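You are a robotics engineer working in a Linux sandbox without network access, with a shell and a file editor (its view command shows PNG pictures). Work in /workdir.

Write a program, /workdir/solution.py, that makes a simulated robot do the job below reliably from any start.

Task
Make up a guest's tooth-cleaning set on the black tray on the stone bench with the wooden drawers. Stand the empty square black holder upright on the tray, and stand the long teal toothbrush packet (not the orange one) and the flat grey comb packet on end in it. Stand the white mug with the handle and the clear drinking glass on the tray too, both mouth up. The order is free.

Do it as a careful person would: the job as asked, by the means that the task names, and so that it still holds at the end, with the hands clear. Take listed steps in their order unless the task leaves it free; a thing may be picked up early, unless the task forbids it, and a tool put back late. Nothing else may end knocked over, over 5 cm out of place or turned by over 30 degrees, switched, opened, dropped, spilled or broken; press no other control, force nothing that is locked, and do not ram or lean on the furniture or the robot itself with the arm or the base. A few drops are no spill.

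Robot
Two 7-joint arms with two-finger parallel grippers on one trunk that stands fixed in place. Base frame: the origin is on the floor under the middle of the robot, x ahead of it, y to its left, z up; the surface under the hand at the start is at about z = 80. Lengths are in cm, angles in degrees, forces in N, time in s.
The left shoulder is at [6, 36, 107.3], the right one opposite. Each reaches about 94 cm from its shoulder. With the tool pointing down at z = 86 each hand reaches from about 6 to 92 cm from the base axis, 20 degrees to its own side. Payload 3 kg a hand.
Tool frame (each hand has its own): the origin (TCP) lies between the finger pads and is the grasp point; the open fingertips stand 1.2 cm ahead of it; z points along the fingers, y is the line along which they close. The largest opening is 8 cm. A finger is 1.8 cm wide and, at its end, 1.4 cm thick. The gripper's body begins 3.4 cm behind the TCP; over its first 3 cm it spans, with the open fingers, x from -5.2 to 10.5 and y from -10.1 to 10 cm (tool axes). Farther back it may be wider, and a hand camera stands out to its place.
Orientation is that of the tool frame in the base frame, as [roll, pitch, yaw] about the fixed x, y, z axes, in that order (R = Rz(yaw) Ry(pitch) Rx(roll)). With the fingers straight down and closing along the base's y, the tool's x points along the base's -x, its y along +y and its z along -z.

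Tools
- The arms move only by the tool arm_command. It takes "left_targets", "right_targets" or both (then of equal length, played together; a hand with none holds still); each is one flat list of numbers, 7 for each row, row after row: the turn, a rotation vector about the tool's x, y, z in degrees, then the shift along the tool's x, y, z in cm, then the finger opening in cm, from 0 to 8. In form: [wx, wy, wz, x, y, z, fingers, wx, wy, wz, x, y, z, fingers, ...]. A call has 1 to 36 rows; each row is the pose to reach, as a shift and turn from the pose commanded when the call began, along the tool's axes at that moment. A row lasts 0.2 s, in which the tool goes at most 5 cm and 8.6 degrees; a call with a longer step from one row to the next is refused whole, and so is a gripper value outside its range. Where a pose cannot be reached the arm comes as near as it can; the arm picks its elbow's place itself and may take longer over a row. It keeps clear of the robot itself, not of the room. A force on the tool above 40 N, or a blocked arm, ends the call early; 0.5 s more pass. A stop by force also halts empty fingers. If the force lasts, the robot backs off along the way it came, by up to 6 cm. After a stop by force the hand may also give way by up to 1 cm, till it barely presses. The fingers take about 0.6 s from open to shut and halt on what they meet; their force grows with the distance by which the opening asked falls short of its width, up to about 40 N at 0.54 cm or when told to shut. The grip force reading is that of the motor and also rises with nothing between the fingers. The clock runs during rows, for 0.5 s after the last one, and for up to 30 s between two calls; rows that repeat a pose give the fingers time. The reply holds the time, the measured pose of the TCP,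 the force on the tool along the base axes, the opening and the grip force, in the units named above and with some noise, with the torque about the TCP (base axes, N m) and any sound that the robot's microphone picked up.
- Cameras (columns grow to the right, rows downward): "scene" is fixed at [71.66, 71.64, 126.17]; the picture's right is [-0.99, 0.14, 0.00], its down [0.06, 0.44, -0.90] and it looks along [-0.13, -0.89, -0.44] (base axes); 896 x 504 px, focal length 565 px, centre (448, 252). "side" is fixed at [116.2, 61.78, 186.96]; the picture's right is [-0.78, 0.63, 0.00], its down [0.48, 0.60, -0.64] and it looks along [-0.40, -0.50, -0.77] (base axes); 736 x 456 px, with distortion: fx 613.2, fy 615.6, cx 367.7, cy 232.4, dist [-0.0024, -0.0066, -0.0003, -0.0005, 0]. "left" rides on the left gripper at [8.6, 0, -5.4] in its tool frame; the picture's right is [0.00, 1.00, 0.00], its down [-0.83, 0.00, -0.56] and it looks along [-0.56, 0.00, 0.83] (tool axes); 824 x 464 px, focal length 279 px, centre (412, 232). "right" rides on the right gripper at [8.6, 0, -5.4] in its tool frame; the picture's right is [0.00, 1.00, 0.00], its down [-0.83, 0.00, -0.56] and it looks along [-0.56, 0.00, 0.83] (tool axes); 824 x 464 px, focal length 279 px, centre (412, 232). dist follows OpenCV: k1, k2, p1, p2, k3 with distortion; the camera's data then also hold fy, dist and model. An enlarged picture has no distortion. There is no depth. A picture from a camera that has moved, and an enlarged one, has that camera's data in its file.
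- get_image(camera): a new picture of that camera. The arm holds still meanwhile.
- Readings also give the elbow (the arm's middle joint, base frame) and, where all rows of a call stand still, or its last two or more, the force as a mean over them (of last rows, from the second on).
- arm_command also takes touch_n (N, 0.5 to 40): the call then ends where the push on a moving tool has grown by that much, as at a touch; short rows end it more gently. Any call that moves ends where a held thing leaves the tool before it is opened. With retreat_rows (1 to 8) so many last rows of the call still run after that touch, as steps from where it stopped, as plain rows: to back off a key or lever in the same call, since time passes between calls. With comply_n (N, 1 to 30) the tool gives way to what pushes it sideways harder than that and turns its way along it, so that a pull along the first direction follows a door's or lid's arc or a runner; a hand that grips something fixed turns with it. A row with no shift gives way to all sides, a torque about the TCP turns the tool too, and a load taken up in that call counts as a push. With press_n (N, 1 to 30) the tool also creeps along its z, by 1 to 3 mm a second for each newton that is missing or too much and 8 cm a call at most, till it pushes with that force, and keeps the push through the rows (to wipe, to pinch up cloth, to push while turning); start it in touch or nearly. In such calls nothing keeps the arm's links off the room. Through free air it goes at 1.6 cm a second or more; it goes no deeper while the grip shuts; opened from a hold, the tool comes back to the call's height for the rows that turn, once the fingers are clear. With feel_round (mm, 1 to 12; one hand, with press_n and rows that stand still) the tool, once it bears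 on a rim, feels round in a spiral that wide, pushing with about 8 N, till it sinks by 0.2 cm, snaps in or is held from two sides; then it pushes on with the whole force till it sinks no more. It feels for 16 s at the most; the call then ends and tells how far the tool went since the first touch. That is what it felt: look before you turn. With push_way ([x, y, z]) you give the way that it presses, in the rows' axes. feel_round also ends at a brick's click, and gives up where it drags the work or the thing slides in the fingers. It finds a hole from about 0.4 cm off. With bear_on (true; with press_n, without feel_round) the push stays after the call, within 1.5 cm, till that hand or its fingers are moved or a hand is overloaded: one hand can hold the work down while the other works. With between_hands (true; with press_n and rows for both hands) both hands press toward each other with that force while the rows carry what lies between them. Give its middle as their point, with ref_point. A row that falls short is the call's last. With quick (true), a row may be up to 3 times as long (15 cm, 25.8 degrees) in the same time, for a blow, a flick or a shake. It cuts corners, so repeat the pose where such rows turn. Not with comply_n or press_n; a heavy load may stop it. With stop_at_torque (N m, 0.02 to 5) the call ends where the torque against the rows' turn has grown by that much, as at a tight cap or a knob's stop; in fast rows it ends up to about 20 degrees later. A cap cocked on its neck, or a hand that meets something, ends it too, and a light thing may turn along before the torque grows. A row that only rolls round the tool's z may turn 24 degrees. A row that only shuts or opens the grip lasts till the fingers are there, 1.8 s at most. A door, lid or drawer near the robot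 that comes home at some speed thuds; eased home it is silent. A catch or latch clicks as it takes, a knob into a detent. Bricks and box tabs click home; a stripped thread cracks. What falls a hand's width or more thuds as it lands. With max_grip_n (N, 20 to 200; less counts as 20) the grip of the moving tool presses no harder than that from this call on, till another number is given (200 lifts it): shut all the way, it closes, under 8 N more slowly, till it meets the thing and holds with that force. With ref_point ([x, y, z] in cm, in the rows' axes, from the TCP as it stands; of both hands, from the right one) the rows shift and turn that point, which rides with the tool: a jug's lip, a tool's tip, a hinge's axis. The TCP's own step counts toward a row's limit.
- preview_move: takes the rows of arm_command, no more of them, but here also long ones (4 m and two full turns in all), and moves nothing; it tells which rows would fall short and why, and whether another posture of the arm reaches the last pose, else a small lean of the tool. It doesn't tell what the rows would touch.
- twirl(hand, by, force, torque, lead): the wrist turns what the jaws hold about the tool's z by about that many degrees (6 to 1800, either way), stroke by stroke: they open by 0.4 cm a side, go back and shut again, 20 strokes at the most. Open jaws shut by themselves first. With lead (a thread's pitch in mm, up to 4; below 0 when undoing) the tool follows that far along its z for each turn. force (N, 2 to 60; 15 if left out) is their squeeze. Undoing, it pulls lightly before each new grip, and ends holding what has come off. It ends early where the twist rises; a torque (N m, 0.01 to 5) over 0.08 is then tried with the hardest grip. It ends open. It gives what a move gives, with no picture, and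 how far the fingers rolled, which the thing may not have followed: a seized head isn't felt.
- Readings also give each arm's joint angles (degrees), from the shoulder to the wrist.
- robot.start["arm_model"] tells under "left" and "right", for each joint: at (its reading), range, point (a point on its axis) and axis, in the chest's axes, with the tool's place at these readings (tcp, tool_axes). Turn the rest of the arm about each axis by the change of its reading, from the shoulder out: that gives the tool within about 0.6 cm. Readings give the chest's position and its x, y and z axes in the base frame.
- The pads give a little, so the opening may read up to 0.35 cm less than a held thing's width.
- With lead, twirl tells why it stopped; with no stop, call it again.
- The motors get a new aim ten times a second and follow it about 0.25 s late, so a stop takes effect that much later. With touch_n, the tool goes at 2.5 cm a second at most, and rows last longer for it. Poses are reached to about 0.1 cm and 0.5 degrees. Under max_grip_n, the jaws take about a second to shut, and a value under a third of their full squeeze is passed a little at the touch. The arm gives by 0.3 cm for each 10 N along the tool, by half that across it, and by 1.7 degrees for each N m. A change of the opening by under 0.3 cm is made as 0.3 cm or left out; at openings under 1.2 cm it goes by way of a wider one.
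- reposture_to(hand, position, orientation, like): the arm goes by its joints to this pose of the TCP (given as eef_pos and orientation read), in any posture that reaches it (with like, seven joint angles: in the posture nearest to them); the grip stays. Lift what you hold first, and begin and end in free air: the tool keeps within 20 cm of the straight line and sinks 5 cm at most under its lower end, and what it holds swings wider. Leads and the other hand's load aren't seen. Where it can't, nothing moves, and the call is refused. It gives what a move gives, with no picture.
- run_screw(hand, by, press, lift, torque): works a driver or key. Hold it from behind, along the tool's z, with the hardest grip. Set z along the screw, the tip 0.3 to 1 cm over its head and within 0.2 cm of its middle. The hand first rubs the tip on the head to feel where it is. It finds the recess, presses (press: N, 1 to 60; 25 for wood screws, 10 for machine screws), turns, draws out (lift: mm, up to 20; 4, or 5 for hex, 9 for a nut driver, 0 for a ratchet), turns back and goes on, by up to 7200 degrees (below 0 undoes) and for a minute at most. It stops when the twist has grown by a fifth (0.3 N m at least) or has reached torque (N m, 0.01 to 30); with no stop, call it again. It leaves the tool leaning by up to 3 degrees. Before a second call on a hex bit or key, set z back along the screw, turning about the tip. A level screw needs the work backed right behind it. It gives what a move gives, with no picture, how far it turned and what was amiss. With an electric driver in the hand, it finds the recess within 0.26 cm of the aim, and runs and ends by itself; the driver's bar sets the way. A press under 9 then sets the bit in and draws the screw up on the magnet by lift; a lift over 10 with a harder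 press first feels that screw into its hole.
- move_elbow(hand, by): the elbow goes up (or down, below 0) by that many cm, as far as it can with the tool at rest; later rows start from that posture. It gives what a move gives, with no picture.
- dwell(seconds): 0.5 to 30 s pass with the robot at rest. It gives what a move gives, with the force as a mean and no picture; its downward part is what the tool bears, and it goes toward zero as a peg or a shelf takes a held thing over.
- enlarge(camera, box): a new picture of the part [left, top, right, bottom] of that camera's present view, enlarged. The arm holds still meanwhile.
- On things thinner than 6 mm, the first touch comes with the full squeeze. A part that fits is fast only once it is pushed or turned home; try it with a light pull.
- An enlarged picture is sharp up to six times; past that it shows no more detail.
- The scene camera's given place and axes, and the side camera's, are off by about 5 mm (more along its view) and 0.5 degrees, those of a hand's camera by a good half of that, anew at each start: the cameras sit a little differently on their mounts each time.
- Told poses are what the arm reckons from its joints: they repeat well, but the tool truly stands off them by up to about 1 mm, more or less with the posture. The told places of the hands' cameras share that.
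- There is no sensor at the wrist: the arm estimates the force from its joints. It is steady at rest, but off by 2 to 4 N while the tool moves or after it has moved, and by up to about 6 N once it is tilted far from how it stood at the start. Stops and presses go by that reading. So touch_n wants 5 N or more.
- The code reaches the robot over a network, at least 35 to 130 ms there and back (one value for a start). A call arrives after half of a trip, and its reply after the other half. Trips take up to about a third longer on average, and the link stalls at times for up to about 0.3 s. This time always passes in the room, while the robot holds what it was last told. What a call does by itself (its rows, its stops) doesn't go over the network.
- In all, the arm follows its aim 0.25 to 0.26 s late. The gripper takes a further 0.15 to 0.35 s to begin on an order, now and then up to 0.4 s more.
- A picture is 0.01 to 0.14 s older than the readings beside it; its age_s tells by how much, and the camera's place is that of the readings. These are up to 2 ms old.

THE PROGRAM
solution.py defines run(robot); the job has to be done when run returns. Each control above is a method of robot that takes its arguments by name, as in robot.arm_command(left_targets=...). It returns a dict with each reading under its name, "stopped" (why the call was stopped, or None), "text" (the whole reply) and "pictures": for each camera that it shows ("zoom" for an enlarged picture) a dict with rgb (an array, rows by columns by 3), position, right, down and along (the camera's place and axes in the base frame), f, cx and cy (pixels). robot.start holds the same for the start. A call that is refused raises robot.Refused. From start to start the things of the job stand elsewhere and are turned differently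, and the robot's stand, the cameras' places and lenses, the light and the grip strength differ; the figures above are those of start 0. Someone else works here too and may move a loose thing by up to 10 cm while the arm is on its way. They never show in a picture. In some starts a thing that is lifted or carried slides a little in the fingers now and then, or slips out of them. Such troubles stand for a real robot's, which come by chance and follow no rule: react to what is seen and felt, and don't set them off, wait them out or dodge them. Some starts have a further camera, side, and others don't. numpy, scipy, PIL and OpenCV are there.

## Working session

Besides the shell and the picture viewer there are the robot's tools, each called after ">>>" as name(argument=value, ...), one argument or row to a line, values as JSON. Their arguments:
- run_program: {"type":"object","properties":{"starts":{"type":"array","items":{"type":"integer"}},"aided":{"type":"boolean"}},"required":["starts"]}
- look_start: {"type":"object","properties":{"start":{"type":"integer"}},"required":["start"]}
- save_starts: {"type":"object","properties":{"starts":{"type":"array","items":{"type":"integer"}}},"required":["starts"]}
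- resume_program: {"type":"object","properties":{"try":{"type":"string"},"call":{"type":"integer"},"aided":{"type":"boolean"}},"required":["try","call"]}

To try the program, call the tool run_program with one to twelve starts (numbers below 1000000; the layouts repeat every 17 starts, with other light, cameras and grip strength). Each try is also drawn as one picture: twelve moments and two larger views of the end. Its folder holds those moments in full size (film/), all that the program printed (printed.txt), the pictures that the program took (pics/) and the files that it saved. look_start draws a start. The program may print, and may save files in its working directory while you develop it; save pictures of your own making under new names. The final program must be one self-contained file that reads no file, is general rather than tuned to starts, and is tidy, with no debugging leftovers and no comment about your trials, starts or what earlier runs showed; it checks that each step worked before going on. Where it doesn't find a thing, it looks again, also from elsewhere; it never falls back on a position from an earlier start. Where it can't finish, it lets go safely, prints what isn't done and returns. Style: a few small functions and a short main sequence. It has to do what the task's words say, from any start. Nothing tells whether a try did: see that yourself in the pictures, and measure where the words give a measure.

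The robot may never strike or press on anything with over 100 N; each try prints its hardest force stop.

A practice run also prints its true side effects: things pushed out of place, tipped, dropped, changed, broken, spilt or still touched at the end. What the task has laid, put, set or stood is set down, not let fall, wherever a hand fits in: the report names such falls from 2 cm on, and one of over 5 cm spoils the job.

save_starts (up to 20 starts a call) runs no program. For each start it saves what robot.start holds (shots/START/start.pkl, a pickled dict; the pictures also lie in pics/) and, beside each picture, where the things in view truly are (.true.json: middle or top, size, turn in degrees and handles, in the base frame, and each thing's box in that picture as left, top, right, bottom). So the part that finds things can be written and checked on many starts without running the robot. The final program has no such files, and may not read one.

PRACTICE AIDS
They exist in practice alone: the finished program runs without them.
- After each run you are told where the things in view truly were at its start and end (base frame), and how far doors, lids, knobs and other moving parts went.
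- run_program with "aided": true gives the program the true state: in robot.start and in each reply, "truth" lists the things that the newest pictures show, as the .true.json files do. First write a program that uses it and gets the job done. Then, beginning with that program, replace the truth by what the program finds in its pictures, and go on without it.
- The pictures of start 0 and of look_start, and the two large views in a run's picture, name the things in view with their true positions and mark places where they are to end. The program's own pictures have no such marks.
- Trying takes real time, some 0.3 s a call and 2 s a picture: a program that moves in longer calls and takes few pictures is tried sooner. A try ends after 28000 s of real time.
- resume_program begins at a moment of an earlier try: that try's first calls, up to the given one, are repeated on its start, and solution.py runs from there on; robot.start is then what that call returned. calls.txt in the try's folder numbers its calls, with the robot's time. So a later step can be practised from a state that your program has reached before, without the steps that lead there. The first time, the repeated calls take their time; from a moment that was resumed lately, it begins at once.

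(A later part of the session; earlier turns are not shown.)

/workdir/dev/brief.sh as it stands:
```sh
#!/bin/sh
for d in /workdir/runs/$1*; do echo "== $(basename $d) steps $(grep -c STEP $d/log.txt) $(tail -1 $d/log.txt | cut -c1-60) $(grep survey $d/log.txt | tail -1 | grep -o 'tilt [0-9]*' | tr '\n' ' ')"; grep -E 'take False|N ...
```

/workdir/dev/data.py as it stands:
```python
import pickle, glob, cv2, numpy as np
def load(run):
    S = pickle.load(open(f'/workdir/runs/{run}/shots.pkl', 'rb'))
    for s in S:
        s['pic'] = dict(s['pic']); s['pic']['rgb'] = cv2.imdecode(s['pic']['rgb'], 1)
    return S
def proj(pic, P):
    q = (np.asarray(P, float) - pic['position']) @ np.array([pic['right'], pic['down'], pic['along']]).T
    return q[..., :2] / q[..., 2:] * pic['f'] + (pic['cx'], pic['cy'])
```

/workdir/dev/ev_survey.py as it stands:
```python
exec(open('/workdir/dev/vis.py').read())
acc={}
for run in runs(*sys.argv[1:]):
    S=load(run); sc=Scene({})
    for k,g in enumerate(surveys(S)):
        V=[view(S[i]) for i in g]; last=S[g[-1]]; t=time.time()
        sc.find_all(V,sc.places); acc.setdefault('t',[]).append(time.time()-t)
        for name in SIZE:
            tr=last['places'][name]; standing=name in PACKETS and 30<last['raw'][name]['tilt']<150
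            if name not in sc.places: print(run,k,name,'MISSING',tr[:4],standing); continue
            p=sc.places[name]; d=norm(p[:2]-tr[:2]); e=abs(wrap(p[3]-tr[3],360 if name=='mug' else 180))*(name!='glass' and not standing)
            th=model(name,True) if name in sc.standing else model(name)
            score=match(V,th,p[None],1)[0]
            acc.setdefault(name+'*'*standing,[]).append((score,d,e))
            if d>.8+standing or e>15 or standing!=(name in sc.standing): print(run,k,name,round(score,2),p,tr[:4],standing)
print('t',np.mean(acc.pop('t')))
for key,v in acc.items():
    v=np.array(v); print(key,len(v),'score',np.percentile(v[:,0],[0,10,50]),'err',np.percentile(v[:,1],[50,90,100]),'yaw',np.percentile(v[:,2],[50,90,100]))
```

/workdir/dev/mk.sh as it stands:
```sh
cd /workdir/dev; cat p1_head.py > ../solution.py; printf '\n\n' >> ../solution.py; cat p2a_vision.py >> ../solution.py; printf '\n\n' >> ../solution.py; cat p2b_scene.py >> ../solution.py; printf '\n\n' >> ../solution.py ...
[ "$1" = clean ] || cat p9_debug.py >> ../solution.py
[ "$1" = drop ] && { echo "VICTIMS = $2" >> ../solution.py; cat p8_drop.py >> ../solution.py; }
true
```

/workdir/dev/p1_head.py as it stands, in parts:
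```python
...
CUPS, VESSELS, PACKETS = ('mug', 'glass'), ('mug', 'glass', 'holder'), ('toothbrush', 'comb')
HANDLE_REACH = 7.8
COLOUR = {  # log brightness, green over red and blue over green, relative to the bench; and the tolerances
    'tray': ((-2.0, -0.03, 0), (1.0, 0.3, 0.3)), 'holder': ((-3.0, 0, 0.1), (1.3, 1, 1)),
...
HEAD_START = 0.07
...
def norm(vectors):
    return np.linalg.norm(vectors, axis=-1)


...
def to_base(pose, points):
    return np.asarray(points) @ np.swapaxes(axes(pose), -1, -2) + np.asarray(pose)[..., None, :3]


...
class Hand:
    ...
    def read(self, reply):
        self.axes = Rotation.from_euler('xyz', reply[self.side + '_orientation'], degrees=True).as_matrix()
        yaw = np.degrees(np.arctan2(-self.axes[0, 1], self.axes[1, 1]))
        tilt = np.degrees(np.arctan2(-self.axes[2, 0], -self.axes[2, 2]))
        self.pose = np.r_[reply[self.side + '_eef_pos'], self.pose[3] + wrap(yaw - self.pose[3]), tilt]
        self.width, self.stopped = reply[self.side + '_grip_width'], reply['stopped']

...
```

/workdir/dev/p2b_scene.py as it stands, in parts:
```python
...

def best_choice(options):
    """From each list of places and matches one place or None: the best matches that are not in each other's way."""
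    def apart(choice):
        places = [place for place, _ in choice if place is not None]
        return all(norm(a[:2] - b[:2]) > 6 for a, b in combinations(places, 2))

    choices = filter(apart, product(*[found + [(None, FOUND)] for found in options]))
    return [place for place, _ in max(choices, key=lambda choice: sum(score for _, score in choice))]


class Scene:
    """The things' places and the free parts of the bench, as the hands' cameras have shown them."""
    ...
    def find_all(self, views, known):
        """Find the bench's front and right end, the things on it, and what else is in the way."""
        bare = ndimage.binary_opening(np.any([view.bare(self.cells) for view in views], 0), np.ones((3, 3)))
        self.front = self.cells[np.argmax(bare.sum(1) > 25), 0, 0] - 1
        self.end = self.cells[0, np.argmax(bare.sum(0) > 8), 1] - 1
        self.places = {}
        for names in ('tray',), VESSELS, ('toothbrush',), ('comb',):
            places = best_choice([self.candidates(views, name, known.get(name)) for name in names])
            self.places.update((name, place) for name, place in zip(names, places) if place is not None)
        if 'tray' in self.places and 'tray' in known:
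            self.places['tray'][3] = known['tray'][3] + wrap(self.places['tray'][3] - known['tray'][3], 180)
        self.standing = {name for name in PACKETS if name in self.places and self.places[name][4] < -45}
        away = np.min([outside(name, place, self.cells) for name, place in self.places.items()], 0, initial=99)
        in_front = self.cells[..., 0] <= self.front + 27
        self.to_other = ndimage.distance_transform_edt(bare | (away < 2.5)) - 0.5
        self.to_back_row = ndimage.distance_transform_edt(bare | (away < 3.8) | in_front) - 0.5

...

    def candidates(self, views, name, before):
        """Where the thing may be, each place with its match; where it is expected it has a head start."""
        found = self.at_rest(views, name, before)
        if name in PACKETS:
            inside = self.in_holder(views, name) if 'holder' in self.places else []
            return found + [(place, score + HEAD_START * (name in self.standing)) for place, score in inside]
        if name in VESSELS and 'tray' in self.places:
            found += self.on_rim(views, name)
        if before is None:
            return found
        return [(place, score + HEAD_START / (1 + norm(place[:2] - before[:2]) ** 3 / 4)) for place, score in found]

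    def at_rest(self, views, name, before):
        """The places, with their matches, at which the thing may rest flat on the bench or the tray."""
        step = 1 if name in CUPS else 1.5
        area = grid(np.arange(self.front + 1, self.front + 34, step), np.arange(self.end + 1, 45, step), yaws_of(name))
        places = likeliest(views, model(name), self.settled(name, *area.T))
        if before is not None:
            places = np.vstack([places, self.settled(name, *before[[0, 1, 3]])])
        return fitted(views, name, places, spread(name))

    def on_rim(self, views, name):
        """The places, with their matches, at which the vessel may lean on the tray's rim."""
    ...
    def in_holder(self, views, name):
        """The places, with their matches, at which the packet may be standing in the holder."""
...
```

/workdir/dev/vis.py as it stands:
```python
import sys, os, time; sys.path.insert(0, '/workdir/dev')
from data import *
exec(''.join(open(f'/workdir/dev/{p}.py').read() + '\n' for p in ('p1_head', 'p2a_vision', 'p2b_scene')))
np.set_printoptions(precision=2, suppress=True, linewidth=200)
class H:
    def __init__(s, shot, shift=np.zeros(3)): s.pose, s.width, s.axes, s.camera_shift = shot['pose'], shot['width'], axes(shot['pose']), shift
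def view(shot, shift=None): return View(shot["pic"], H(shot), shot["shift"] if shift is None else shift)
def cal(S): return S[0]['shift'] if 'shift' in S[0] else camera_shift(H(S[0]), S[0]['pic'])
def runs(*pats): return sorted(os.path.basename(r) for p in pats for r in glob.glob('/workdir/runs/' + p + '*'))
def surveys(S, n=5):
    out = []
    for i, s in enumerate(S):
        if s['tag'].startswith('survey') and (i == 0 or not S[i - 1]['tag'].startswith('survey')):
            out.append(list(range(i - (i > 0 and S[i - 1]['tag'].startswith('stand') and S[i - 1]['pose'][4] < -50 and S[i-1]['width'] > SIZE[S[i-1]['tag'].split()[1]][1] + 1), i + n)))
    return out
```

```bash
cd /workdir/dev; cat > ev_unaided.py <<'EOF'
exec(open('/workdir/dev/vis.py').read())
import json
from PIL import Image
def shots(run):
    out=[]
    for f in sorted(glob.glob(f'/workdir/runs/{run}/pics/*_right.json'))[1:]:
        j=json.load(open(f)); pic={k:np.array(v) if isinstance(v,list) else v for k,v in j.items()}
        pic['rgb']=np.array(Image.open(f[:-4]+'png').convert('RGB'))
        for k,st in enumerate(STATIONS[0]+STATIONS[1]):
            if norm(to_base(np.array(st,float),[[8.6,0,-5.4]])[0]-pic['position'])<1.0: out.append((k,dict(pic=pic,pose=np.array(st,float),width=8.0)))
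    return out
run=sys.argv[1]; S=shots(run)
import pickle
j=json.load(open(f'/workdir/runs/{run}/pics/000_right.json'))
shift=np.array(eval(sys.argv[2]))
groups=[]
for k,s in S:
    if k==0: groups.append([])
    groups[-1].append(s)
sc=Scene({})
for g in groups[int(sys.argv[3]):]:
    V=[view(s,shift) for s in g]
    sc.attempts.update(PACKETS)
    for n in (5,9)[:1+(len(V)>5)]:
        known=sc.places if n==5 else known
        sc.find_all(V[:n],known)
        o=[]
        for name in CUPS:
            c=sorted(sc.at_rest(V[:n],name,None),key=lambda c:-c[1])[:1]
            o.append(f"{name} {sc.places[name][:2] if name in sc.places else None} best {c[0][0][:2]} {c[0][1]:.2f}")
        print(n,' | '.join(o))
EOF
export OMP_NUM_THREADS=1; timeout 550 python3 ev_unaided.py 023_start2001 "[0.29,0.06,-0.13]" 0
```

```text
5 mug [75.94  0.81] best [75.94  0.82] 0.32 | glass [ 70.8  -11.97] best [ 70.79 -11.97] 0.41
5 mug [75.94  0.81] best [75.9   0.86] 0.33 | glass None best [76.16  0.94] 0.32
9 mug [75.91  0.84] best [75.88  0.76] 0.33 | glass None best [76.14  0.83] 0.32
5 mug [ 64.88 -37.81] best [ 64.83 -37.79] 0.34 | glass None best [ 64.93 -37.92] 0.35
9 mug [ 64.81 -37.78] best [ 64.85 -37.8 ] 0.34 | glass None best [ 65.09 -37.95] 0.34
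5 mug None best [ 64.79 -37.74] 0.25 | glass [ 64.99 -37.96] best [ 64.99 -37.96] 0.33
9 mug None best [ 64.84 -37.78] 0.25 | glass [ 65.08 -37.87] best [ 65.1  -37.87] 0.32
5 mug None best [ 64.91 -37.76] 0.20 | glass [ 65.01 -37.94] best [ 65.01 -37.93] 0.29
9 mug None best [ 64.85 -37.75] 0.20 | glass [ 65.04 -37.89] best [ 64.98 -37.81] 0.27
5 mug None best [ 74.6  -32.78] 0.33 | glass [ 74.87 -32.98] best [ 74.75 -32.95] 0.33
9 mug [ 74.6  -32.77] best [ 74.62 -32.78] 0.34 | glass None best [ 74.87 -32.98] 0.33
5 mug [ 74.6  -32.78] best [ 74.61 -32.76] 0.33 | glass None best [ 74.82 -33.03] 0.34
9 mug [ 74.61 -32.81] best [ 74.62 -32.82] 0.33 | glass None best [ 74.9  -32.91] 0.33
5 mug [ 74.63 -32.93] best [ 74.63 -32.93] 0.33 | glass None best [ 74.71 -33.  ] 0.34
9 mug [ 74.63 -32.83] best [ 74.62 -32.81] 0.33 | glass None best [ 74.89 -32.93] 0.33
```

```bash
cd /workdir/dev; python3 - <<'EOF'
s=open('p2b_scene.py').read()
old=s[s.index("    def candidates(self"):s.index("    def at_rest(self")]
new='''    def candidates(self, views, name, known):
        """Where the thing may be, each place with its match; where it is expected it has a head start."""
        before, lookalike = known.get(name), known.get(LOOKALIKE.get(name))
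        found = self.at_rest(views, name, before)
        if name in PACKETS:
            inside = self.in_holder(views, name) if 'holder' in self.places and self.attempts[name] else []
            return found + [(place, score + HEAD_START * (name in self.standing)) for place, score in inside]
        if name in VESSELS and 'tray' in self.places:
            found += self.on_rim(views, name)
        return [(place, score + head_start(place, before) - head_start(place, lookalike)) for place, score in found]

'''
s=s.replace(old,new)
s=s.replace("self.candidates(views, name, known.get(name))","self.candidates(views, name, known)")
s=s.replace('''def best_choice(options):''','''def head_start(place, expected):
    return 0 if expected is None else HEAD_START / (1 + norm(place[:2] - expected[:2]) ** 3 / 4)


def best_choice(options):''')
open('p2b_scene.py','w').write(s)
s=open('p1_head.py').read()
s=s.replace("HANDLE_REACH = 7.8\n","LOOKALIKE = {'mug': 'glass', 'glass': 'mug'}\nHANDLE_REACH = 7.8\n")
open('p1_head.py','w').write(s)
s=open('ev_survey.py').read()
s=s.replace("sc.find_all(V,sc.places)","sc.attempts.update(n for n in PACKETS if any(x['tag'].endswith(n) for x in S[:g[-1]])); sc.find_all(V,sc.places)")
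open('ev_survey.py','w').write(s)
EOF
export OMP_NUM_THREADS=1; (timeout 550 python3 ev_unaided.py 023_start2001 "[0.29,0.06,-0.13]" 0 | cut -c1-150 > /tmp/a.txt &  timeout 550 python3 ev_survey.py 024_start2001 > /tmp/b.txt; wait); cat /tmp/a.txt /tmp/b.txt
```

```text
5 mug [75.94  0.81] best [75.94  0.82] 0.32 | glass [ 70.8  -11.97] best [ 70.79 -11.97] 0.41
5 mug [75.94  0.81] best [75.9   0.86] 0.33 | glass None best [76.16  0.94] 0.32
9 mug [75.91  0.84] best [75.88  0.76] 0.33 | glass None best [76.14  0.83] 0.32
5 mug [ 64.88 -37.81] best [ 64.83 -37.79] 0.34 | glass None best [ 64.93 -37.92] 0.35
9 mug [ 64.81 -37.78] best [ 64.85 -37.8 ] 0.34 | glass None best [ 65.09 -37.95] 0.34
5 mug [ 64.84 -37.81] best [ 64.79 -37.74] 0.25 | glass None best [ 64.99 -37.96] 0.33
9 mug [ 64.88 -37.73] best [ 64.84 -37.78] 0.25 | glass None best [ 65.1  -37.87] 0.32
5 mug [ 64.87 -37.77] best [ 64.91 -37.76] 0.20 | glass None best [ 65.01 -37.93] 0.29
9 mug [ 64.86 -37.77] best [ 64.85 -37.75] 0.20 | glass None best [ 64.98 -37.81] 0.27
5 mug [ 74.6  -32.77] best [ 74.6  -32.78] 0.33 | glass None best [ 74.75 -32.95] 0.33
9 mug [ 74.6  -32.79] best [ 74.62 -32.78] 0.34 | glass None best [ 74.87 -32.98] 0.33
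5 mug [ 74.62 -32.78] best [ 74.61 -32.76] 0.33 | glass None best [ 74.82 -33.03] 0.34
9 mug [ 74.64 -32.86] best [ 74.62 -32.82] 0.33 | glass None best [ 74.9  -32.91] 0.33
5 mug [ 74.62 -32.91] best [ 74.63 -32.93] 0.33 | glass None best [ 74.71 -33.  ] 0.34
9 mug [ 74.61 -32.84] best [ 74.62 -32.81] 0.33 | glass None best [ 74.89 -32.93] 0.33
024_start2001 1 comb 0.24 [64.23 20.77 80.3  -0.7   0.    0.  ] [65.  21.  80.3  0. ] False
024_start2001 3 comb MISSING [65.  21.  80.3  0. ] False
t 6.6068530678749084
tray 4 score [0.31 0.31 0.33] err [0.33 0.34 0.34] yaw [0.59 0.68 0.7 ]
holder 4 score [0.24 0.25 0.28] err [0.33 0.36 0.37] yaw [0.25 0.28 0.29]
mug 4 score [0.33 0.33 0.35] err [0.29 0.31 0.32] yaw [1.37 1.68 1.81]
glass 4 score [0.37 0.37 0.38] err [0.21 0.25 0.27] yaw [0. 0. 0.]
toothbrush 4 score [0.27 0.28 0.31] err [0.39 0.43 0.44] yaw [0.24 0.42 0.43]
comb 3 score [0.24 0.25 0.33] err [0.33 0.71 0.8 ] yaw [0.3  0.62 0.7 ]
```

```bash
cd /workdir/dev; sh mk.sh
```

```text
(no output)
```

>>> run_program(
  starts=[2001,200,201,202,203,204,205,206,207,208,209,210],
  aided=true,
)

```text
start 2001: the program ran to its end; ended at 311 s after 142 calls; force stops 0; side effects: none; picture: runs/027_start2001/film.png
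truly, at the start (base frame, cm): amenity holder middle [76.0, 13.0, 84.8], turned 180.0 degrees; amenity tray top [66.3, -33.4, 80.3], turned -103.0 degrees; toothbrush packet middle [64.5, 26.7, 80.7], turned -91.0 degrees; comb packet middle [65.0, 21.0, 80.3], turned -90.0 degrees; tooth mug middle [74.2, 1.0, 84.7], turned 180.0 degrees; tumbler middle [70.9, -11.8, 84.6], turned -1.0 degrees; amenity tray middle [66.3, -33.4, 80.9], turned -103.0 degrees; shower cap packet middle [88.0, 35.5, 80.5]; toothbrush packet middle [94.0, 22.0, 80.7], turned -88.0 degrees; spare soap pump middle [103.5, 14.1, 98.4], slid to -0.0 (shut 0.0, open 1.3); green-banded cup's bag middle [90.0, -1.0, 84.8]; green-banded cup middle [90.0, -1.0, 84.2], turned 100.0 degrees; pump collar middle [104.0, 14.0, 88.5], turned -85.0 degrees; cup drawer middle [73.6, 8.0, 66.5], slid to 0.0 (shut 0.0, open 38.0); hand wash bottle middle [104.0, 14.0, 87.5], turned -85.0 degrees
truly, at the end (base frame, cm): amenity holder middle [59.2, -29.0, 85.2], turned -180.0 degrees; amenity tray top [66.3, -33.4, 80.3], turned -103.0 degrees; toothbrush packet middle [59.2, -31.8, 92.2], turned 0.0 degrees; spare amenity holder top [59.2, -29.0, 80.8], turned -180.0 degrees; comb packet middle [59.0, -25.8, 90.3], turned 0.0 degrees; tooth mug middle [63.3, -37.5, 85.1], turned -177.0 degrees; tumbler middle [75.2, -32.6, 85.0], turned 0.0 degrees; amenity tray middle [66.3, -33.4, 80.9], turned -103.0 degrees
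truly, parts that move: spare soap pump slides from 0 (shut) to 13 (open) mm: -0 at the start, -0 to -0 on the way, -0 at the end; cup drawer slides from 0 (shut) to 380 (open) mm: 0 at the start, 0 to 0 on the way, 0 at the end; comb drawer slides from 0 (shut) to 380 (open) mm: 0 at the start, 0 to 0 on the way, 0 at the end; dental kit drawer slides from 0 (shut) to 380 (open) mm: 0 at the start, 0 to 0 on the way, 0 at the end; tissue drawer slides from 0 (shut) to 380 (open) mm: 0 at the start, 0 to 0 on the way, 0 at the end
The set is made up.

start 200: the program ran to its end; ended at 314 s after 136 calls; force stops 0; side effects: none; picture: runs/027_start200/film.png
truly, at the start (base frame, cm): amenity holder middle [76.0, 3.0, 84.8], turned 180.0 degrees; amenity tray top [69.4, -48.3, 80.3], turned 64.0 degrees; toothbrush packet middle [68.0, 19.0, 80.7], turned -90.0 degrees; comb packet middle [65.0, 11.0, 80.3], turned -90.0 degrees; tooth mug middle [74.2, -9.0, 84.7], turned 180.0 degrees; tumbler middle [59.3, -3.0, 84.6], turned -62.0 degrees; amenity tray middle [69.4, -48.3, 80.9], turned 64.0 degrees
truly, at the end (base frame, cm): amenity holder middle [63.8, -42.4, 85.2], turned -144.0 degrees; amenity tray top [69.4, -48.3, 80.3], turned 64.0 degrees; toothbrush packet middle [65.1, -45.0, 92.2], turned 37.0 degrees; spare amenity holder top [63.8, -42.4, 80.8], turned -144.0 degrees; comb packet middle [61.8, -40.0, 90.3], turned 36.0 degrees; tooth mug middle [76.7, -48.6, 85.1], turned 164.0 degrees; tumbler middle [67.6, -52.1, 85.0], turned -59.0 degrees; amenity tray middle [69.4, -48.3, 80.9], turned 64.0 degrees
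truly, parts that move: comb drawer slides from 0 (shut) to 380 (open) mm: 0 at the start, 0 to 0 on the way, 0 at the end; cup drawer slides from 0 (shut) to 380 (open) mm: 0 at the start, 0 to 0 on the way, 0 at the end; spare soap pump slides from 0 (shut) to 13 (open) mm: -0 at the start, -0 to -0 on the way, -0 at the end; dental kit drawer slides from 0 (shut) to 380 (open) mm: 0 at the start, 0 to 0 on the way, 0 at the end; tissue drawer slides from 0 (shut) to 380 (open) mm: 0 at the start, 0 to 0 on the way, 0 at the end
The set is made up.

start 201: the program ran to its end; ended at 374 s after 160 calls; force stops 0; side effects: none; picture: runs/027_start201/film.png
truly, at the start (base frame, cm): amenity holder middle [76.0, 13.0, 84.8], turned 180.0 degrees; amenity tray top [65.2, -27.2, 80.3], turned -162.0 degrees; toothbrush packet middle [68.0, 29.0, 80.7], turned -90.0 degrees; comb packet middle [65.0, 21.0, 80.3], turned -90.0 degrees; tooth mug middle [72.9, -0.2, 84.7], turned -77.0 degrees; tumbler middle [59.1, -2.8, 84.6], turned 84.0 degrees; amenity tray middle [65.2, -27.2, 80.9], turned -162.0 degrees; blue-banded cup's bag middle [89.0, -13.1, 84.8]; blue-banded cup middle [89.0, -13.0, 84.2], turned 30.0 degrees; green-banded cup middle [90.0, -1.0, 84.2], turned 100.0 degrees; green-banded cup's bag middle [90.0, -1.0, 84.8]
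truly, at the end (base frame, cm): amenity holder middle [59.4, -21.1, 85.2], turned 120.0 degrees; amenity tray top [65.2, -27.2, 80.3], turned -162.0 degrees; toothbrush packet middle [61.1, -24.0, 92.2], turned 30.0 degrees; spare amenity holder top [59.4, -21.1, 80.8], turned 120.0 degrees; comb packet middle [57.7, -17.9, 90.3], turned 30.0 degrees; tooth mug middle [69.0, -27.4, 85.1], turned -72.0 degrees; tumbler middle [64.6, -36.0, 85.0], turned 83.0 degrees; amenity tray middle [65.2, -27.2, 80.9], turned -162.0 degrees
truly, parts that move: cup drawer slides from 0 (shut) to 380 (open) mm: 0 at the start, 0 to 0 on the way, 0 at the end; comb drawer slides from 0 (shut) to 380 (open) mm: 0 at the start, 0 to 0 on the way, 0 at the end; spare soap pump slides from 0 (shut) to 13 (open) mm: -0 at the start, -0 to -0 on the way, -0 at the end; dental kit drawer slides from 0 (shut) to 380 (open) mm: 0 at the start, 0 to 0 on the way, 0 at the end; tissue drawer slides from 0 (shut) to 380 (open) mm: 0 at the start, 0 to 0 on the way, 0 at the end
The set is made up.

start 202: the program ran to its end; ended at 375 s after 159 calls; force stops 0; side effects: none; picture: runs/027_start202/film.png
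truly, at the start (base frame, cm): amenity holder middle [81.0, 13.0, 84.8], turned 180.0 degrees; amenity tray top [76.7, -34.2, 80.3], turned 111.0 degrees; toothbrush packet middle [73.0, 29.0, 80.7], turned -90.0 degrees; spare amenity holder top [81.0, 13.0, 80.4], turned 180.0 degrees; comb packet middle [66.5, 21.1, 80.3], turned -85.0 degrees; tooth mug middle [79.2, 1.0, 84.7], turned 180.0 degrees; tumbler middle [64.3, 3.5, 84.6], turned -42.0 degrees; amenity tray middle [76.7, -34.2, 80.9], turned 111.0 degrees; blue-banded cup's bag middle [94.0, -13.1, 84.8]; blue-banded cup middle [94.0, -13.0, 84.2], turned 30.0 degrees; shower cap packet middle [93.0, 35.5, 80.5]; comb drawer middle [78.6, -34.2, 66.5], slid to 0.0 (shut 0.0, open 38.0)
truly, at the end (base frame, cm): amenity holder middle [67.9, -34.3, 85.2], turned -150.0 degrees; amenity tray top [76.7, -34.2, 80.3], turned 111.0 degrees; toothbrush packet middle [69.4, -36.8, 92.2], turned -150.0 degrees; spare amenity holder top [67.9, -34.3, 80.8], turned -150.0 degrees; comb packet middle [66.3, -31.6, 90.3], turned 29.0 degrees; tooth mug middle [81.5, -28.2, 85.1], turned 180.0 degrees; tumbler middle [77.9, -38.1, 85.0], turned -43.0 degrees; amenity tray middle [76.7, -34.2, 80.9], turned 111.0 degrees
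truly, parts that move: comb drawer slides from 0 (shut) to 380 (open) mm: 0 at the start, 0 to 0 on the way, 0 at the end; cup drawer slides from 0 (shut) to 380 (open) mm: 0 at the start, 0 to 0 on the way, 0 at the end; spare soap pump slides from 0 (shut) to 13 (open) mm: -0 at the start, -0 to -0 on the way, -0 at the end; dental kit drawer slides from 0 (shut) to 380 (open) mm: 0 at the start, 0 to 0 on the way, 0 at the end; tissue drawer slides from 0 (shut) to 380 (open) mm: 0 at the start, 0 to 0 on the way, 0 at the end
The set is made up.

start 203: the program ran to its end; ended at 321 s after 138 calls; force stops 0; side effects: none; picture: runs/027_start203/film.png
truly, at the start (base frame, cm): amenity holder middle [76.0, 3.0, 84.8], turned 180.0 degrees; amenity tray top [71.8, -47.7, 80.3], turned -117.0 degrees; toothbrush packet middle [68.0, 19.0, 80.7], turned -90.0 degrees; spare amenity holder top [76.0, 3.0, 80.4], turned 180.0 degrees; comb packet middle [65.0, 11.0, 80.3], turned -90.0 degrees; tooth mug middle [74.2, -9.0, 84.7], turned 180.0 degrees; tumbler middle [61.3, 0.8, 84.6], turned 104.0 degrees; amenity tray middle [71.8, -47.7, 80.9], turned -117.0 degrees; blue-banded cup's bag middle [89.0, -23.1, 84.8]; blue-banded cup middle [89.0, -23.0, 84.2], turned 30.0 degrees; green-banded cup middle [90.0, -11.0, 84.2], turned 100.0 degrees; green-banded cup's bag middle [90.0, -11.0, 84.8]; shower cap packet middle [88.0, 25.5, 80.5]
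truly, at the end (base frame, cm): amenity holder middle [66.2, -41.3, 85.2], turned -141.0 degrees; amenity tray top [71.8, -47.7, 80.3], turned -117.0 degrees; toothbrush packet middle [67.7, -43.7, 92.2], turned 39.0 degrees; spare amenity holder top [66.2, -41.3, 80.8], turned -141.0 degrees; comb packet middle [64.3, -38.8, 90.3], turned 39.0 degrees; tooth mug middle [79.3, -47.7, 85.1], turned 151.0 degrees; tumbler middle [70.2, -50.5, 85.0], turned 103.0 degrees; amenity tray middle [71.8, -47.7, 80.9], turned -117.0 degrees
truly, parts that move: comb drawer slides from 0 (shut) to 380 (open) mm: 0 at the start, 0 to 0 on the way, 0 at the end; cup drawer slides from 0 (shut) to 380 (open) mm: 0 at the start, 0 to 0 on the way, 0 at the end; spare soap pump slides from 0 (shut) to 13 (open) mm: -0 at the start, -0 to -0 on the way, -0 at the end; dental kit drawer slides from 0 (shut) to 380 (open) mm: 0 at the start, 0 to 0 on the way, 0 at the end; tissue drawer slides from 0 (shut) to 380 (open) mm: 0 at the start, 0 to 0 on the way, 0 at the end
The set is made up.

start 204: the program ran to its end; ended at 383 s after 166 calls; force stops 0; side effects: none; picture: runs/027_start204/film.png
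truly, at the start (base frame, cm): amenity holder middle [81.0, 8.0, 84.8], turned -180.0 degrees; amenity tray top [76.3, -47.1, 80.3], turned -41.0 degrees; toothbrush packet middle [73.0, 24.0, 80.7], turned -90.0 degrees; spare amenity holder top [81.0, 8.0, 80.4], turned -180.0 degrees; comb packet middle [70.0, 16.0, 80.3], turned -90.0 degrees; tooth mug middle [80.4, -12.4, 84.7], turned 15.0 degrees; tumbler middle [62.8, -2.3, 84.6], turned 54.0 degrees; shower cap packet middle [93.0, 30.5, 80.5]; cup drawer middle [78.6, 3.0, 66.5], slid to 0.0 (shut 0.0, open 38.0); green-banded cup's bag middle [95.0, -5.9, 84.8]; green-banded cup middle [95.0, -6.0, 84.2], turned 100.0 degrees; amenity tray middle [76.3, -47.1, 80.9], turned -41.0 degrees; toothbrush packet middle [99.0, 17.0, 80.7], turned -88.0 degrees
truly, at the end (base frame, cm): amenity holder middle [79.3, -39.1, 85.2], turned 140.0 degrees; amenity tray top [76.3, -47.1, 80.3], turned -41.0 degrees; toothbrush packet middle [81.8, -41.3, 92.2], turned -130.0 degrees; spare amenity holder top [79.3, -39.1, 80.8], turned 140.0 degrees; comb packet middle [76.4, -36.9, 90.3], turned 50.0 degrees; tooth mug middle [69.1, -49.8, 85.1], turned 52.0 degrees; tumbler middle [79.0, -49.1, 85.0], turned 55.0 degrees; amenity tray middle [76.3, -47.1, 80.9], turned -41.0 degrees
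truly, parts that move: cup drawer slides from 0 (shut) to 380 (open) mm: 0 at the start, 0 to 0 on the way, 0 at the end; spare soap pump slides from 0 (shut) to 13 (open) mm: -0 at the start, -0 to -0 on the way, -0 at the end; comb drawer slides from 0 (shut) to 380 (open) mm: 0 at the start, 0 to 0 on the way, 0 at the end; dental kit drawer slides from 0 (shut) to 380 (open) mm: 0 at the start, 0 to 0 on the way, 0 at the end; tissue drawer slides from 0 (shut) to 380 (open) mm: 0 at the start, 0 to 0 on the way, 0 at the end
The set is made up.

start 205: the program ran to its end; ended at 446 s after 202 calls; force stops 0; side effects: tray was pushed out of place; picture: runs/027_start205/film.png
truly, at the start (base frame, cm): amenity holder middle [76.0, 13.0, 84.8], turned -180.0 degrees; amenity tray top [74.3, -38.3, 80.3], turned -68.0 degrees; toothbrush packet middle [68.0, 29.0, 80.7], turned -90.0 degrees; spare amenity holder top [76.0, 13.0, 80.4], turned -180.0 degrees; comb packet middle [65.0, 21.0, 80.3], turned -90.0 degrees; tooth mug middle [71.6, -9.6, 84.7], turned 4.0 degrees; tumbler middle [61.2, 7.0, 84.6], turned -151.0 degrees; shower cap packet middle [88.0, 35.5, 80.5]; toothbrush packet middle [94.0, 22.0, 80.7], turned -88.0 degrees; green-banded cup's bag middle [90.0, -0.9, 84.8]; green-banded cup middle [90.0, -1.0, 84.2], turned 100.0 degrees; cup drawer middle [73.6, 8.0, 66.5], slid to 0.0 (shut 0.0, open 38.0); amenity tray middle [74.3, -38.3, 80.9], turned -68.0 degrees; spare soap pump middle [103.5, 14.1, 98.4], slid to -0.0 (shut 0.0, open 1.3); pump collar middle [104.0, 14.0, 88.5], turned -85.0 degrees; hand wash bottle middle [104.0, 14.0, 87.5], turned -85.0 degrees
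truly, at the end (base frame, cm): amenity holder middle [67.1, -43.9, 85.2], turned -160.0 degrees; amenity tray top [75.5, -45.7, 80.3], turned -82.0 degrees; toothbrush packet middle [67.9, -46.7, 92.2], turned -161.0 degrees; spare amenity holder top [67.1, -43.9, 80.8], turned -160.0 degrees; comb packet middle [65.8, -41.1, 90.3], turned 20.0 degrees; tooth mug middle [84.1, -42.7, 85.1], turned -49.0 degrees; tumbler middle [75.7, -50.1, 85.0], turned -151.0 degrees; amenity tray middle [75.5, -45.7, 80.9], turned -82.0 degrees
truly, parts that move: cup drawer slides from 0 (shut) to 380 (open) mm: 0 at the start, 0 to 0 on the way, 0 at the end; spare soap pump slides from 0 (shut) to 13 (open) mm: -0 at the start, -0 to -0 on the way, -0 at the end; comb drawer slides from 0 (shut) to 380 (open) mm: 0 at the start, 0 to 0 on the way, 0 at the end; dental kit drawer slides from 0 (shut) to 380 (open) mm: 0 at the start, 0 to 0 on the way, 0 at the end; tissue drawer slides from 0 (shut) to 380 (open) mm: 0 at the start, 0 to 0 on the way, 0 at the end
The set is made up.

start 206: the program ran to its end; ended at 316 s after 139 calls; force stops 0; side effects: none; picture: runs/027_start206/film.png
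truly, at the start (base frame, cm): amenity holder middle [76.0, 3.0, 84.8], turned 180.0 degrees; amenity tray top [64.7, -28.7, 80.3], turned 84.0 degrees; toothbrush packet middle [68.0, 19.0, 80.7], turned -90.0 degrees; spare amenity holder top [76.0, 3.0, 80.4], turned 180.0 degrees; comb packet middle [65.0, 13.5, 80.3], turned 89.0 degrees; tooth mug middle [74.2, -9.0, 84.7], turned 180.0 degrees; tumbler middle [61.6, 0.4, 84.6], turned 72.0 degrees; amenity tray middle [64.7, -28.7, 80.9], turned 84.0 degrees; shower cap packet middle [88.0, 25.5, 80.5]; toothbrush packet middle [94.0, 12.0, 80.7], turned -88.0 degrees; blue-banded cup's bag middle [89.0, -23.1, 84.8]; blue-banded cup middle [89.0, -23.0, 84.2], turned 30.0 degrees; sponge middle [102.0, 26.5, 81.6]; green-banded cup middle [90.0, -11.0, 84.2], turned 100.0 degrees; green-banded cup's bag middle [90.0, -11.0, 84.8]; microfibre cloth middle [94.8, 46.9, 80.6], its own corners [[102.4, 62.6, 80.3], [101.0, 62.7, 80.9], [102.6, 32.4, 81.0], [102.8, 32.3, 80.3]], 52% lying open
truly, at the end (base frame, cm): amenity holder middle [57.4, -25.2, 85.2], turned -171.0 degrees; amenity tray top [64.7, -28.7, 80.3], turned 84.0 degrees; toothbrush packet middle [57.8, -28.1, 92.2], turned 9.0 degrees; spare amenity holder top [57.4, -25.2, 80.8], turned -171.0 degrees; comb packet middle [56.7, -22.1, 90.3], turned -171.0 degrees; tooth mug middle [71.9, -26.4, 85.1], turned 180.0 degrees; tumbler middle [64.3, -32.7, 85.0], turned 65.0 degrees; amenity tray middle [64.7, -28.7, 80.9], turned 84.0 degrees
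truly, parts that move: cup drawer slides from 0 (shut) to 380 (open) mm: 0 at the start, 0 to 0 on the way, 0 at the end; spare soap pump slides from 0 (shut) to 13 (open) mm: -0 at the start, -0 to -0 on the way, -0 at the end; comb drawer slides from 0 (shut) to 380 (open) mm: 0 at the start, 0 to 0 on the way, 0 at the end; dental kit drawer slides from 0 (shut) to 380 (open) mm: 0 at the start, 0 to 0 on the way, 0 at the end; tissue drawer slides from 0 (shut) to 380 (open) mm: 0 at the start, 0 to 0 on the way, 0 at the end
The set is made up.

start 207: the program ran to its end; ended at 452 s after 196 calls; force stops 0; side effects: none; picture: runs/027_start207/film.png
truly, at the start (base frame, cm): amenity holder middle [76.0, 13.0, 84.8], turned 180.0 degrees; amenity tray top [72.2, -33.5, 80.3], turned 109.0 degrees; toothbrush packet middle [68.0, 29.0, 80.7], turned -90.0 degrees; spare amenity holder top [76.0, 13.0, 80.4], turned 180.0 degrees; comb packet middle [65.0, 21.0, 80.3], turned -90.0 degrees; tooth mug middle [72.4, -4.1, 84.7], turned -50.0 degrees; tumbler middle [57.9, -0.5, 84.6], turned -2.0 degrees; amenity tray middle [72.2, -33.5, 80.9], turned 109.0 degrees; blue-banded cup's bag middle [89.0, -13.1, 84.8]; blue-banded cup middle [89.0, -13.0, 84.2], turned 30.0 degrees
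truly, at the end (base frame, cm): amenity holder middle [63.5, -33.2, 85.2], turned -150.0 degrees; amenity tray top [72.2, -33.5, 80.3], turned 109.0 degrees; toothbrush packet middle [64.9, -35.6, 92.2], turned 30.0 degrees; spare amenity holder top [63.5, -33.2, 80.8], turned -150.0 degrees; comb packet middle [62.1, -30.3, 90.3], turned 30.0 degrees; tooth mug middle [80.1, -29.0, 85.1], turned -50.0 degrees; tumbler middle [73.3, -38.2, 85.0], turned 0.0 degrees; amenity tray middle [72.2, -33.5, 80.9], turned 109.0 degrees
truly, parts that move: comb drawer slides from 0 (shut) to 380 (open) mm: 0 at the start, 0 to 0 on the way, 0 at the end; cup drawer slides from 0 (shut) to 380 (open) mm: 0 at the start, 0 to 0 on the way, 0 at the end; spare soap pump slides from 0 (shut) to 13 (open) mm: -0 at the start, -0 to -0 on the way, -0 at the end; dental kit drawer slides from 0 (shut) to 380 (open) mm: 0 at the start, 0 to 0 on the way, 0 at the end; tissue drawer slides from 0 (shut) to 380 (open) mm: 0 at the start, 0 to 0 on the way, 0 at the end
The set is made up.

start 208: the program ran to its end; ended at 362 s after 159 calls; force stops 0; side effects: none; picture: runs/027_start208/film.png
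truly, at the start (base frame, cm): amenity holder middle [76.0, 13.0, 84.8], turned 180.0 degrees; amenity tray top [67.6, -31.9, 80.3], turned -81.0 degrees; toothbrush packet middle [68.0, 29.0, 80.7], turned -90.0 degrees; spare amenity holder top [76.0, 13.0, 80.4], turned 180.0 degrees; comb packet middle [65.0, 21.0, 80.3], turned -90.0 degrees; tooth mug middle [60.5, -5.5, 84.7], turned -118.0 degrees; tumbler middle [57.7, 8.5, 84.6], turned -38.0 degrees; amenity tray middle [67.6, -31.9, 80.9], turned -81.0 degrees; blue-banded cup's bag middle [89.0, -13.1, 84.8]; blue-banded cup middle [89.0, -13.0, 84.2], turned 30.0 degrees; comb drawer middle [73.6, -34.2, 66.5], slid to 0.0 (shut 0.0, open 38.0); green-banded cup middle [90.0, -1.0, 84.2], turned 100.0 degrees; green-banded cup's bag middle [90.0, -1.0, 84.8]
truly, at the end (base frame, cm): amenity holder middle [59.5, -29.7, 85.2], turned -160.0 degrees; amenity tray top [67.6, -31.9, 80.3], turned -81.0 degrees; toothbrush packet middle [60.1, -32.5, 92.2], turned 20.0 degrees; spare amenity holder top [59.5, -29.7, 80.8], turned -160.0 degrees; comb packet middle [58.6, -26.7, 90.3], turned 20.0 degrees; tooth mug middle [75.4, -28.5, 85.1], turned -92.0 degrees; tumbler middle [68.3, -35.6, 85.0], turned -40.0 degrees; amenity tray middle [67.6, -31.9, 80.9], turned -81.0 degrees
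truly, parts that move: comb drawer slides from 0 (shut) to 380 (open) mm: 0 at the start, 0 to 0 on the way, 0 at the end; cup drawer slides from 0 (shut) to 380 (open) mm: 0 at the start, 0 to 0 on the way, 0 at the end; spare soap pump slides from 0 (shut) to 13 (open) mm: -0 at the start, -0 to -0 on the way, -0 at the end; dental kit drawer slides from 0 (shut) to 380 (open) mm: 0 at the start, 0 to 0 on the way, 0 at the end; tissue drawer slides from 0 (shut) to 380 (open) mm: 0 at the start, 0 to 0 on the way, 0 at the end
The set is made up.

start 209: the program ran to its end; ended at 396 s after 171 calls; force stops 0; side effects: none; picture: runs/027_start209/film.png
truly, at the start (base frame, cm): amenity holder middle [76.0, 3.0, 84.8], turned -180.0 degrees; amenity tray top [69.4, -55.9, 80.3], turned -73.0 degrees; toothbrush packet middle [68.0, 19.0, 80.7], turned -90.0 degrees; comb packet middle [65.0, 11.0, 80.3], turned -90.0 degrees; tooth mug middle [58.9, -19.0, 84.7], turned 168.0 degrees; tumbler middle [57.1, 2.1, 84.6], turned 111.0 degrees
truly, at the end (base frame, cm): amenity holder middle [60.8, -54.8, 85.2], turned -150.0 degrees; amenity tray top [69.4, -55.9, 80.3], turned -73.0 degrees; toothbrush packet middle [62.4, -57.3, 92.2], turned 30.0 degrees; spare amenity holder top [60.8, -54.8, 80.8], turned -150.0 degrees; comb packet middle [59.5, -52.0, 90.3], turned 30.0 degrees; tooth mug middle [74.8, -49.5, 85.1], turned 172.0 degrees; tumbler middle [70.7, -58.6, 85.0], turned 107.0 degrees; amenity tray middle [69.4, -55.9, 80.9], turned -73.0 degrees
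truly, parts that move: cup drawer slides from 0 (shut) to 380 (open) mm: 0 at the start, 0 to 0 on the way, 0 at the end; comb drawer slides from 0 (shut) to 380 (open) mm: 0 at the start, 0 to 0 on the way, 0 at the end; dental kit drawer slides from 0 (shut) to 380 (open) mm: 0 at the start, 0 to 0 on the way, 0 at the end; spare soap pump slides from 0 (shut) to 13 (open) mm: -0 at the start, -0 to -0 on the way, -0 at the end; tissue drawer slides from 0 (shut) to 380 (open) mm: 0 at the start, 0 to 0 on the way, 0 at the end
The set is made up.

start 210: the program ran to its end; ended at 387 s after 161 calls; force stops 0; side effects: none; picture: runs/027_start210/film.png
truly, at the start (base frame, cm): amenity holder middle [76.0, 8.0, 84.8], turned -180.0 degrees; amenity tray top [71.2, -47.7, 80.3], turned -41.0 degrees; toothbrush packet middle [68.0, 24.0, 80.7], turned -90.0 degrees; spare amenity holder top [76.0, 8.0, 80.4], turned -180.0 degrees; comb packet middle [65.0, 16.0, 80.3], turned -90.0 degrees; tooth mug middle [74.2, -4.0, 84.7], turned 180.0 degrees; tumbler middle [61.2, 7.5, 84.6], turned 123.0 degrees; shower cap packet middle [88.0, 30.5, 80.5]; toothbrush packet middle [94.0, 17.0, 80.7], turned -88.0 degrees; green-banded cup's bag middle [90.0, -5.9, 84.8]; amenity tray middle [71.2, -47.7, 80.9], turned -41.0 degrees; green-banded cup middle [90.0, -6.0, 84.2], turned 100.0 degrees; cup drawer middle [73.6, 3.0, 66.5], slid to 0.0 (shut 0.0, open 38.0); spare soap pump middle [103.5, 9.1, 98.4], slid to -0.0 (shut 0.0, open 1.3); pump collar middle [104.0, 9.0, 88.5], turned -85.0 degrees; hand wash bottle middle [104.0, 9.0, 87.5], turned -85.0 degrees
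truly, at the end (base frame, cm): amenity holder middle [74.1, -39.7, 85.2], turned -151.0 degrees; amenity tray top [71.2, -47.7, 80.3], turned -41.0 degrees; toothbrush packet middle [75.4, -42.2, 92.2], turned 29.0 degrees; spare amenity holder top [74.1, -39.7, 80.8], turned -151.0 degrees; comb packet middle [72.4, -37.0, 90.3], turned 29.0 degrees; tooth mug middle [63.2, -53.3, 85.1], turned -70.0 degrees; tumbler middle [73.9, -50.6, 85.0], turned 121.0 degrees; amenity tray middle [71.2, -47.7, 80.9], turned -41.0 degrees
truly, parts that move: cup drawer slides from 0 (shut) to 380 (open) mm: 0 at the start, 0 to 0 on the way, 0 at the end; spare soap pump slides from 0 (shut) to 13 (open) mm: -0 at the start, -0 to -0 on the way, -0 at the end; comb drawer slides from 0 (shut) to 380 (open) mm: 0 at the start, 0 to 0 on the way, 0 at the end; dental kit drawer slides from 0 (shut) to 380 (open) mm: 0 at the start, 0 to 0 on the way, 0 at the end; tissue drawer slides from 0 (shut) to 380 (open) mm: 0 at the start, 0 to 0 on the way, 0 at the end
The set is made up.
```

```bash
cd /workdir; cut -c1-230 runs/027_start205/log.txt | head -48; sh dev/brief.sh 027 170 6
```

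```text
shift left [-0.08  0.19  0.16]
shift right [-0.13  0.24  0.41]
survey 5 53.0 -57.0 tr 0.38 0.3/0 | ho 0.30 0.2/1 | mu 0.31 0.1/7 | gl 0.43 0.1/0 | to 0.27 0.2/0 | co 0.29 0.3/0 29.4s
STEP carry right mug grasp [ 71.4 -13.2  88.1  27.5   0. ] goal [ 80.7 -32.   85.2 -40.    0. ] z 89.0 1.8s
   again 5 mug [0.26 0.11] [-0.   -0.07]
   again 6 mug [0.22 0.15] [ 0.02 -0.04]
   lower -0.02
   take True 0.55 38.9
   again 7 tray [0.03 0.16] MOVED
   move failed right [ 79.2  -32.83  92.57  -5.3   -0.2 ] [ 71.3 -13.1  92.4  25.1  -0.1] stopped in row 5 (right hand): the held thing left the tool; the commanded pose is now the []
survey 13 53.0 -56.0 tr 0.29 0.4/0 | ho 0.31 0.3/1 | mu 0.36 0.2/0 | gl 0.43 0.1/0 | to 0.27 0.2/0 | co 0.29 0.2/0 27.7s
STEP carry right mug grasp [ 79.7 -33.9  88.1  51.5   0. ] goal [ 83.1 -41.2  85.2 -50.    0. ] z 89.0 2.1s
   again 13 mug [0.27 0.27] [-0.06  0.02]
   again 14 mug [0.24 0.23] [-0.16 -0.09]
   lower 0.04
   take True 0.46 82.6
   again 15 tray [0.13 0.12] [0.22 0.12]
   lower 0.3
survey 21 53.0 -56.0 tr 0.26 0.4/0 | ho 0.31 0.2/0 | mu 0.40 0.4/0 | gl 0.41 0.1/0 | to 0.28 0.2/0 | co 0.27 0.3/0 18.0s
STEP carry right glass grasp [61.2 10.7 87.8  0.   0. ] goal [ 75.8 -49.6  85.    0.    0. ] z 88.9 1.5s
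   again 21 glass [0.37 0.27] [-0.24  0.02]
   again 22 glass [0.04 0.32] MOVED
   take False 2.98 127.4
survey 28 53.0 -56.0 tr 0.26 0.4/0 | ho 0.31 0.2/1 | mu 0.38 0.4/1 | gl 0.42 0.1/0 | to 0.28 0.3/0 | co 0.27 0.3/0 30.9s
STEP carry right glass grasp [62.7 -4.8 87.8  0.   0. ] goal [ 75.8 -49.6  85.    0.    0. ] z 88.9 1.8s
   again 28 glass [0.37 0.14] [-0.07  0.03]
   again 29 glass [0.35 0.15] [-0.18  0.01]
   lower 0.01
   take True 0.4 164.1
   again 30 tray [0.14 0.13] [-0.02 -0.05]
   lower 0.39
survey 36 53.0 -56.0 tr 0.25 0.4/0 | ho 0.31 0.2/0 | mu 0.38 0.4/0 | gl 0.29 0.4/0 | to 0.27 0.2/0 | co 0.31 0.2/0 28.0s
STEP carry right holder grasp [76.   9.2 88.3  0.  24. ] goal [ 66.8 -43.9  85.2  20.    0. ] z 89.1 1.3s
   again 36 holder [0.35 0.24] [-0.27 -0.02]
   again 37 holder [0.32 0.22] [0.27 0.06]
   lower 0.0
   take True 0.29 216.1
   again 38 tray [0.15 0.13] [ 0.07 -0.09]
   lower 0.2
survey 44 53.0 -56.0 tr 0.29 0.4/0 | ho 0.26 0.4/0 | mu 0.39 0.4/0 | gl 0.25 0.3/0 | to 0.35 0.2/1 | co 0.44 0.2/0 9.9s
STEP carry left toothbrush grasp [68.  28.8 81.4  0.5  0. ] goal [ 65.    0.   80.7 -90.    0. ] z 85.0 1.5s
   again 44 toothbrush [0.5  0.38] [ 0.53 -0.12]
   again 45 toothbrush [0.43 0.41] [ 1.29 -0.12]
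   lower -0.03
   take True 4.64 271.6
   lower 0.22
survey 51 53.0 -56.0 tr 0.28 0.4/0 | ho 0.26 0.5/2 | mu 0.38 0.3/1 | gl 0.24 0.4/0 | to 0.39 0.1/0 | co 0.46 0.2/0 23.6s
STEP stand_packet right toothbrush grasp [65.  -8.5 81.5 90.  14. ] goal [ 70.8 -20.  103.3 110.  -76. ] z 84.5 0.0s
== 027_start200 steps 5 DONE [] tilt 88 tilt 93 
survey 29 53.0 -66.0 tr 0.29 0.3/0 | ho 0.21 0.7/87 BAD | mu 0.36 0.4/1 | gl 0.30 0.3/0 | to 0.42 0.2/0 | co 0.48 0.4/0 32.5s
== 027_start2001 steps 5 DONE [] tilt 86 tilt 95 
survey 5 53.0 -57.0 tr 0.39 0.3/1 | ho 0.24 0.0/0 | mu 0.32 0.2/2 | gl 0.42 0.2/0 | to 0.30 0.3/0 | co 0.29 2.7/0 BAD 33.2s
   slant 32 25.0 100 -76.2
   slant 33 25.25 88 -64.9
   slant 43 17.0 93 -76.0
   slant 44 17.0 90 -72.9
survey 51 53.0 -57.0 tr 0.27 0.3/1 | ho 0.17 0.2/0 | mu 0.21 0.2/74 BAD | gl 0.32 0.2/0 | to* 0.37 0.2/0 tilt 86 | co* 0.31 0.4/0 tilt 95 31.7s
== 027_start201 steps 6 DONE [] tilt 85 tilt 93 
survey 5 53.0 -56.0 tr 0.39 0.0/0 | ho 0.26 0.7/90 BAD | mu 0.36 0.3/1 | gl 0.47 0.3/0 | to 0.30 0.2/1 | co 0.30 0.3/0 24.2s
survey 13 53.0 -56.0 tr 0.37 0.1/0 | ho 0.25 0.8/90 BAD | mu 0.37 0.2/0 | gl 0.39 0.1/0 | to 0.31 0.3/1 | co 0.33 0.3/0 26.3s
survey 21 53.0 -56.0 tr 0.34 0.0/1 | ho 0.31 0.7/90 BAD | mu 0.38 0.2/2 | gl 0.37 0.2/0 | to 0.28 0.3/0 | co 0.33 2.9/0 BAD 28.2s
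== 027_start202 steps 6 DONE [] tilt 85 tilt 92 
== 027_start203 steps 5 DONE [] tilt 89 tilt 94 
survey 5 53.0 -66.0 tr 0.42 0.0/0 | ho 0.31 0.1/0 | mu 0.29 0.1/1 | gl 0.39 0.0/0 | to 0.21 13.9/8 BAD | co 0.34 0.1/0 30.6s
survey 21 53.0 -66.0 tr 0.31 0.0/0 | ho 0.33 0.1/0 | mu 0.32 0.2/0 | gl 0.35 0.2/0 | to 0.21 14.0/7 BAD | co 0.37 0.1/0 20.6s
== 027_start204 steps 6 DONE [] tilt 87 tilt 94 
   slant 39 21.25 96 -76.1
   slant 40 21.0 89 -68.5
   slant 50 17.75 94 -76.1
   slant 51 18.0 90 -72.4
== 027_start205 steps 8 DONE [] tilt 86 tilt 94 
   again 7 tray [0.03 0.16] MOVED
   move failed right [ 79.2  -32.83  92.57  -5.3   -0.2 ] [ 71.3 -13.1  92.4  25.1  -0.1] stopped in row 5 (right hand): the held thing left the tool; the commanded pose 
   again 22 glass [0.04 0.32] MOVED
   take False 2.98 127.4
   slant 54 16.25 91 -76.1
   slant 55 16.0 88 -73.8
== 027_start206 steps 5 DONE [] tilt 86 tilt 94 
   slant 32 21.25 95 -76.1
   slant 33 21.25 88 -68.8
   lower 1.04
== 027_start207 steps 8 DONE [] tilt 88 tilt 93 
   lower 2.31
   move failed right [72.89 -3.09 92.56  7.54 23.9 ] [ 65.3 -36.1  92.5  30.1  23.8] stopped in row 7 (right hand): the held thing left the tool; the commanded pose is no
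   again 53 comb [0.26 0.32] MOVED
   take False 5.22 353.6
== 027_start208 steps 6 DONE [] tilt 88 tilt 94 
== 027_start209 steps 7 DONE [] tilt 85 tilt 93 
   again 21 holder [0.07 0.4 ] MOVED
   take False 3.02 140.1
   move failed right [67.02 -7.34 92.67  6.    0.1 ] [ 58.9 -51.8  92.6  30.   -0.1] stopped in row 7 (right hand): the held thing left the tool; the commanded pose is no
   lower 0.72
== 027_start210 steps 6 DONE [] tilt 89 tilt 94 
survey 5 53.0 -61.0 tr 0.50 0.1/0 | ho 0.30 0.2/0 | mu 0.32 0.1/0 | gl 0.42 0.1/0 | to MISSING | co 0.25 2.6/0 BAD 32.3s
   again 10 mug [0.05 0.22] MOVED
   take False 3.04 64.0
survey 16 53.0 -61.0 tr 0.49 0.1/1 | ho 0.29 0.2/0 | mu 0.31 0.2/1 | gl 0.37 0.1/0 | to 0.18 3.7/1 BAD | co 0.25 0.2/0 20.9s
survey 24 53.0 -61.0 tr 0.43 0.1/1 | ho 0.32 0.2/1 | mu 0.36 0.1/1 | gl 0.40 0.1/0 | to 0.19 0.2/1 | co 0.24 2.6/1 BAD 13.7s
survey 60 53.0 -61.0 tr 0.31 0.1/1 | ho 0.22 0.0/1 | mu 0.33 0.0/70 BAD | gl 0.24 0.0/0 | to* 0.31 0.7/0 tilt 89 | co* 0.33 0.6/0 tilt 94 8.3s
```

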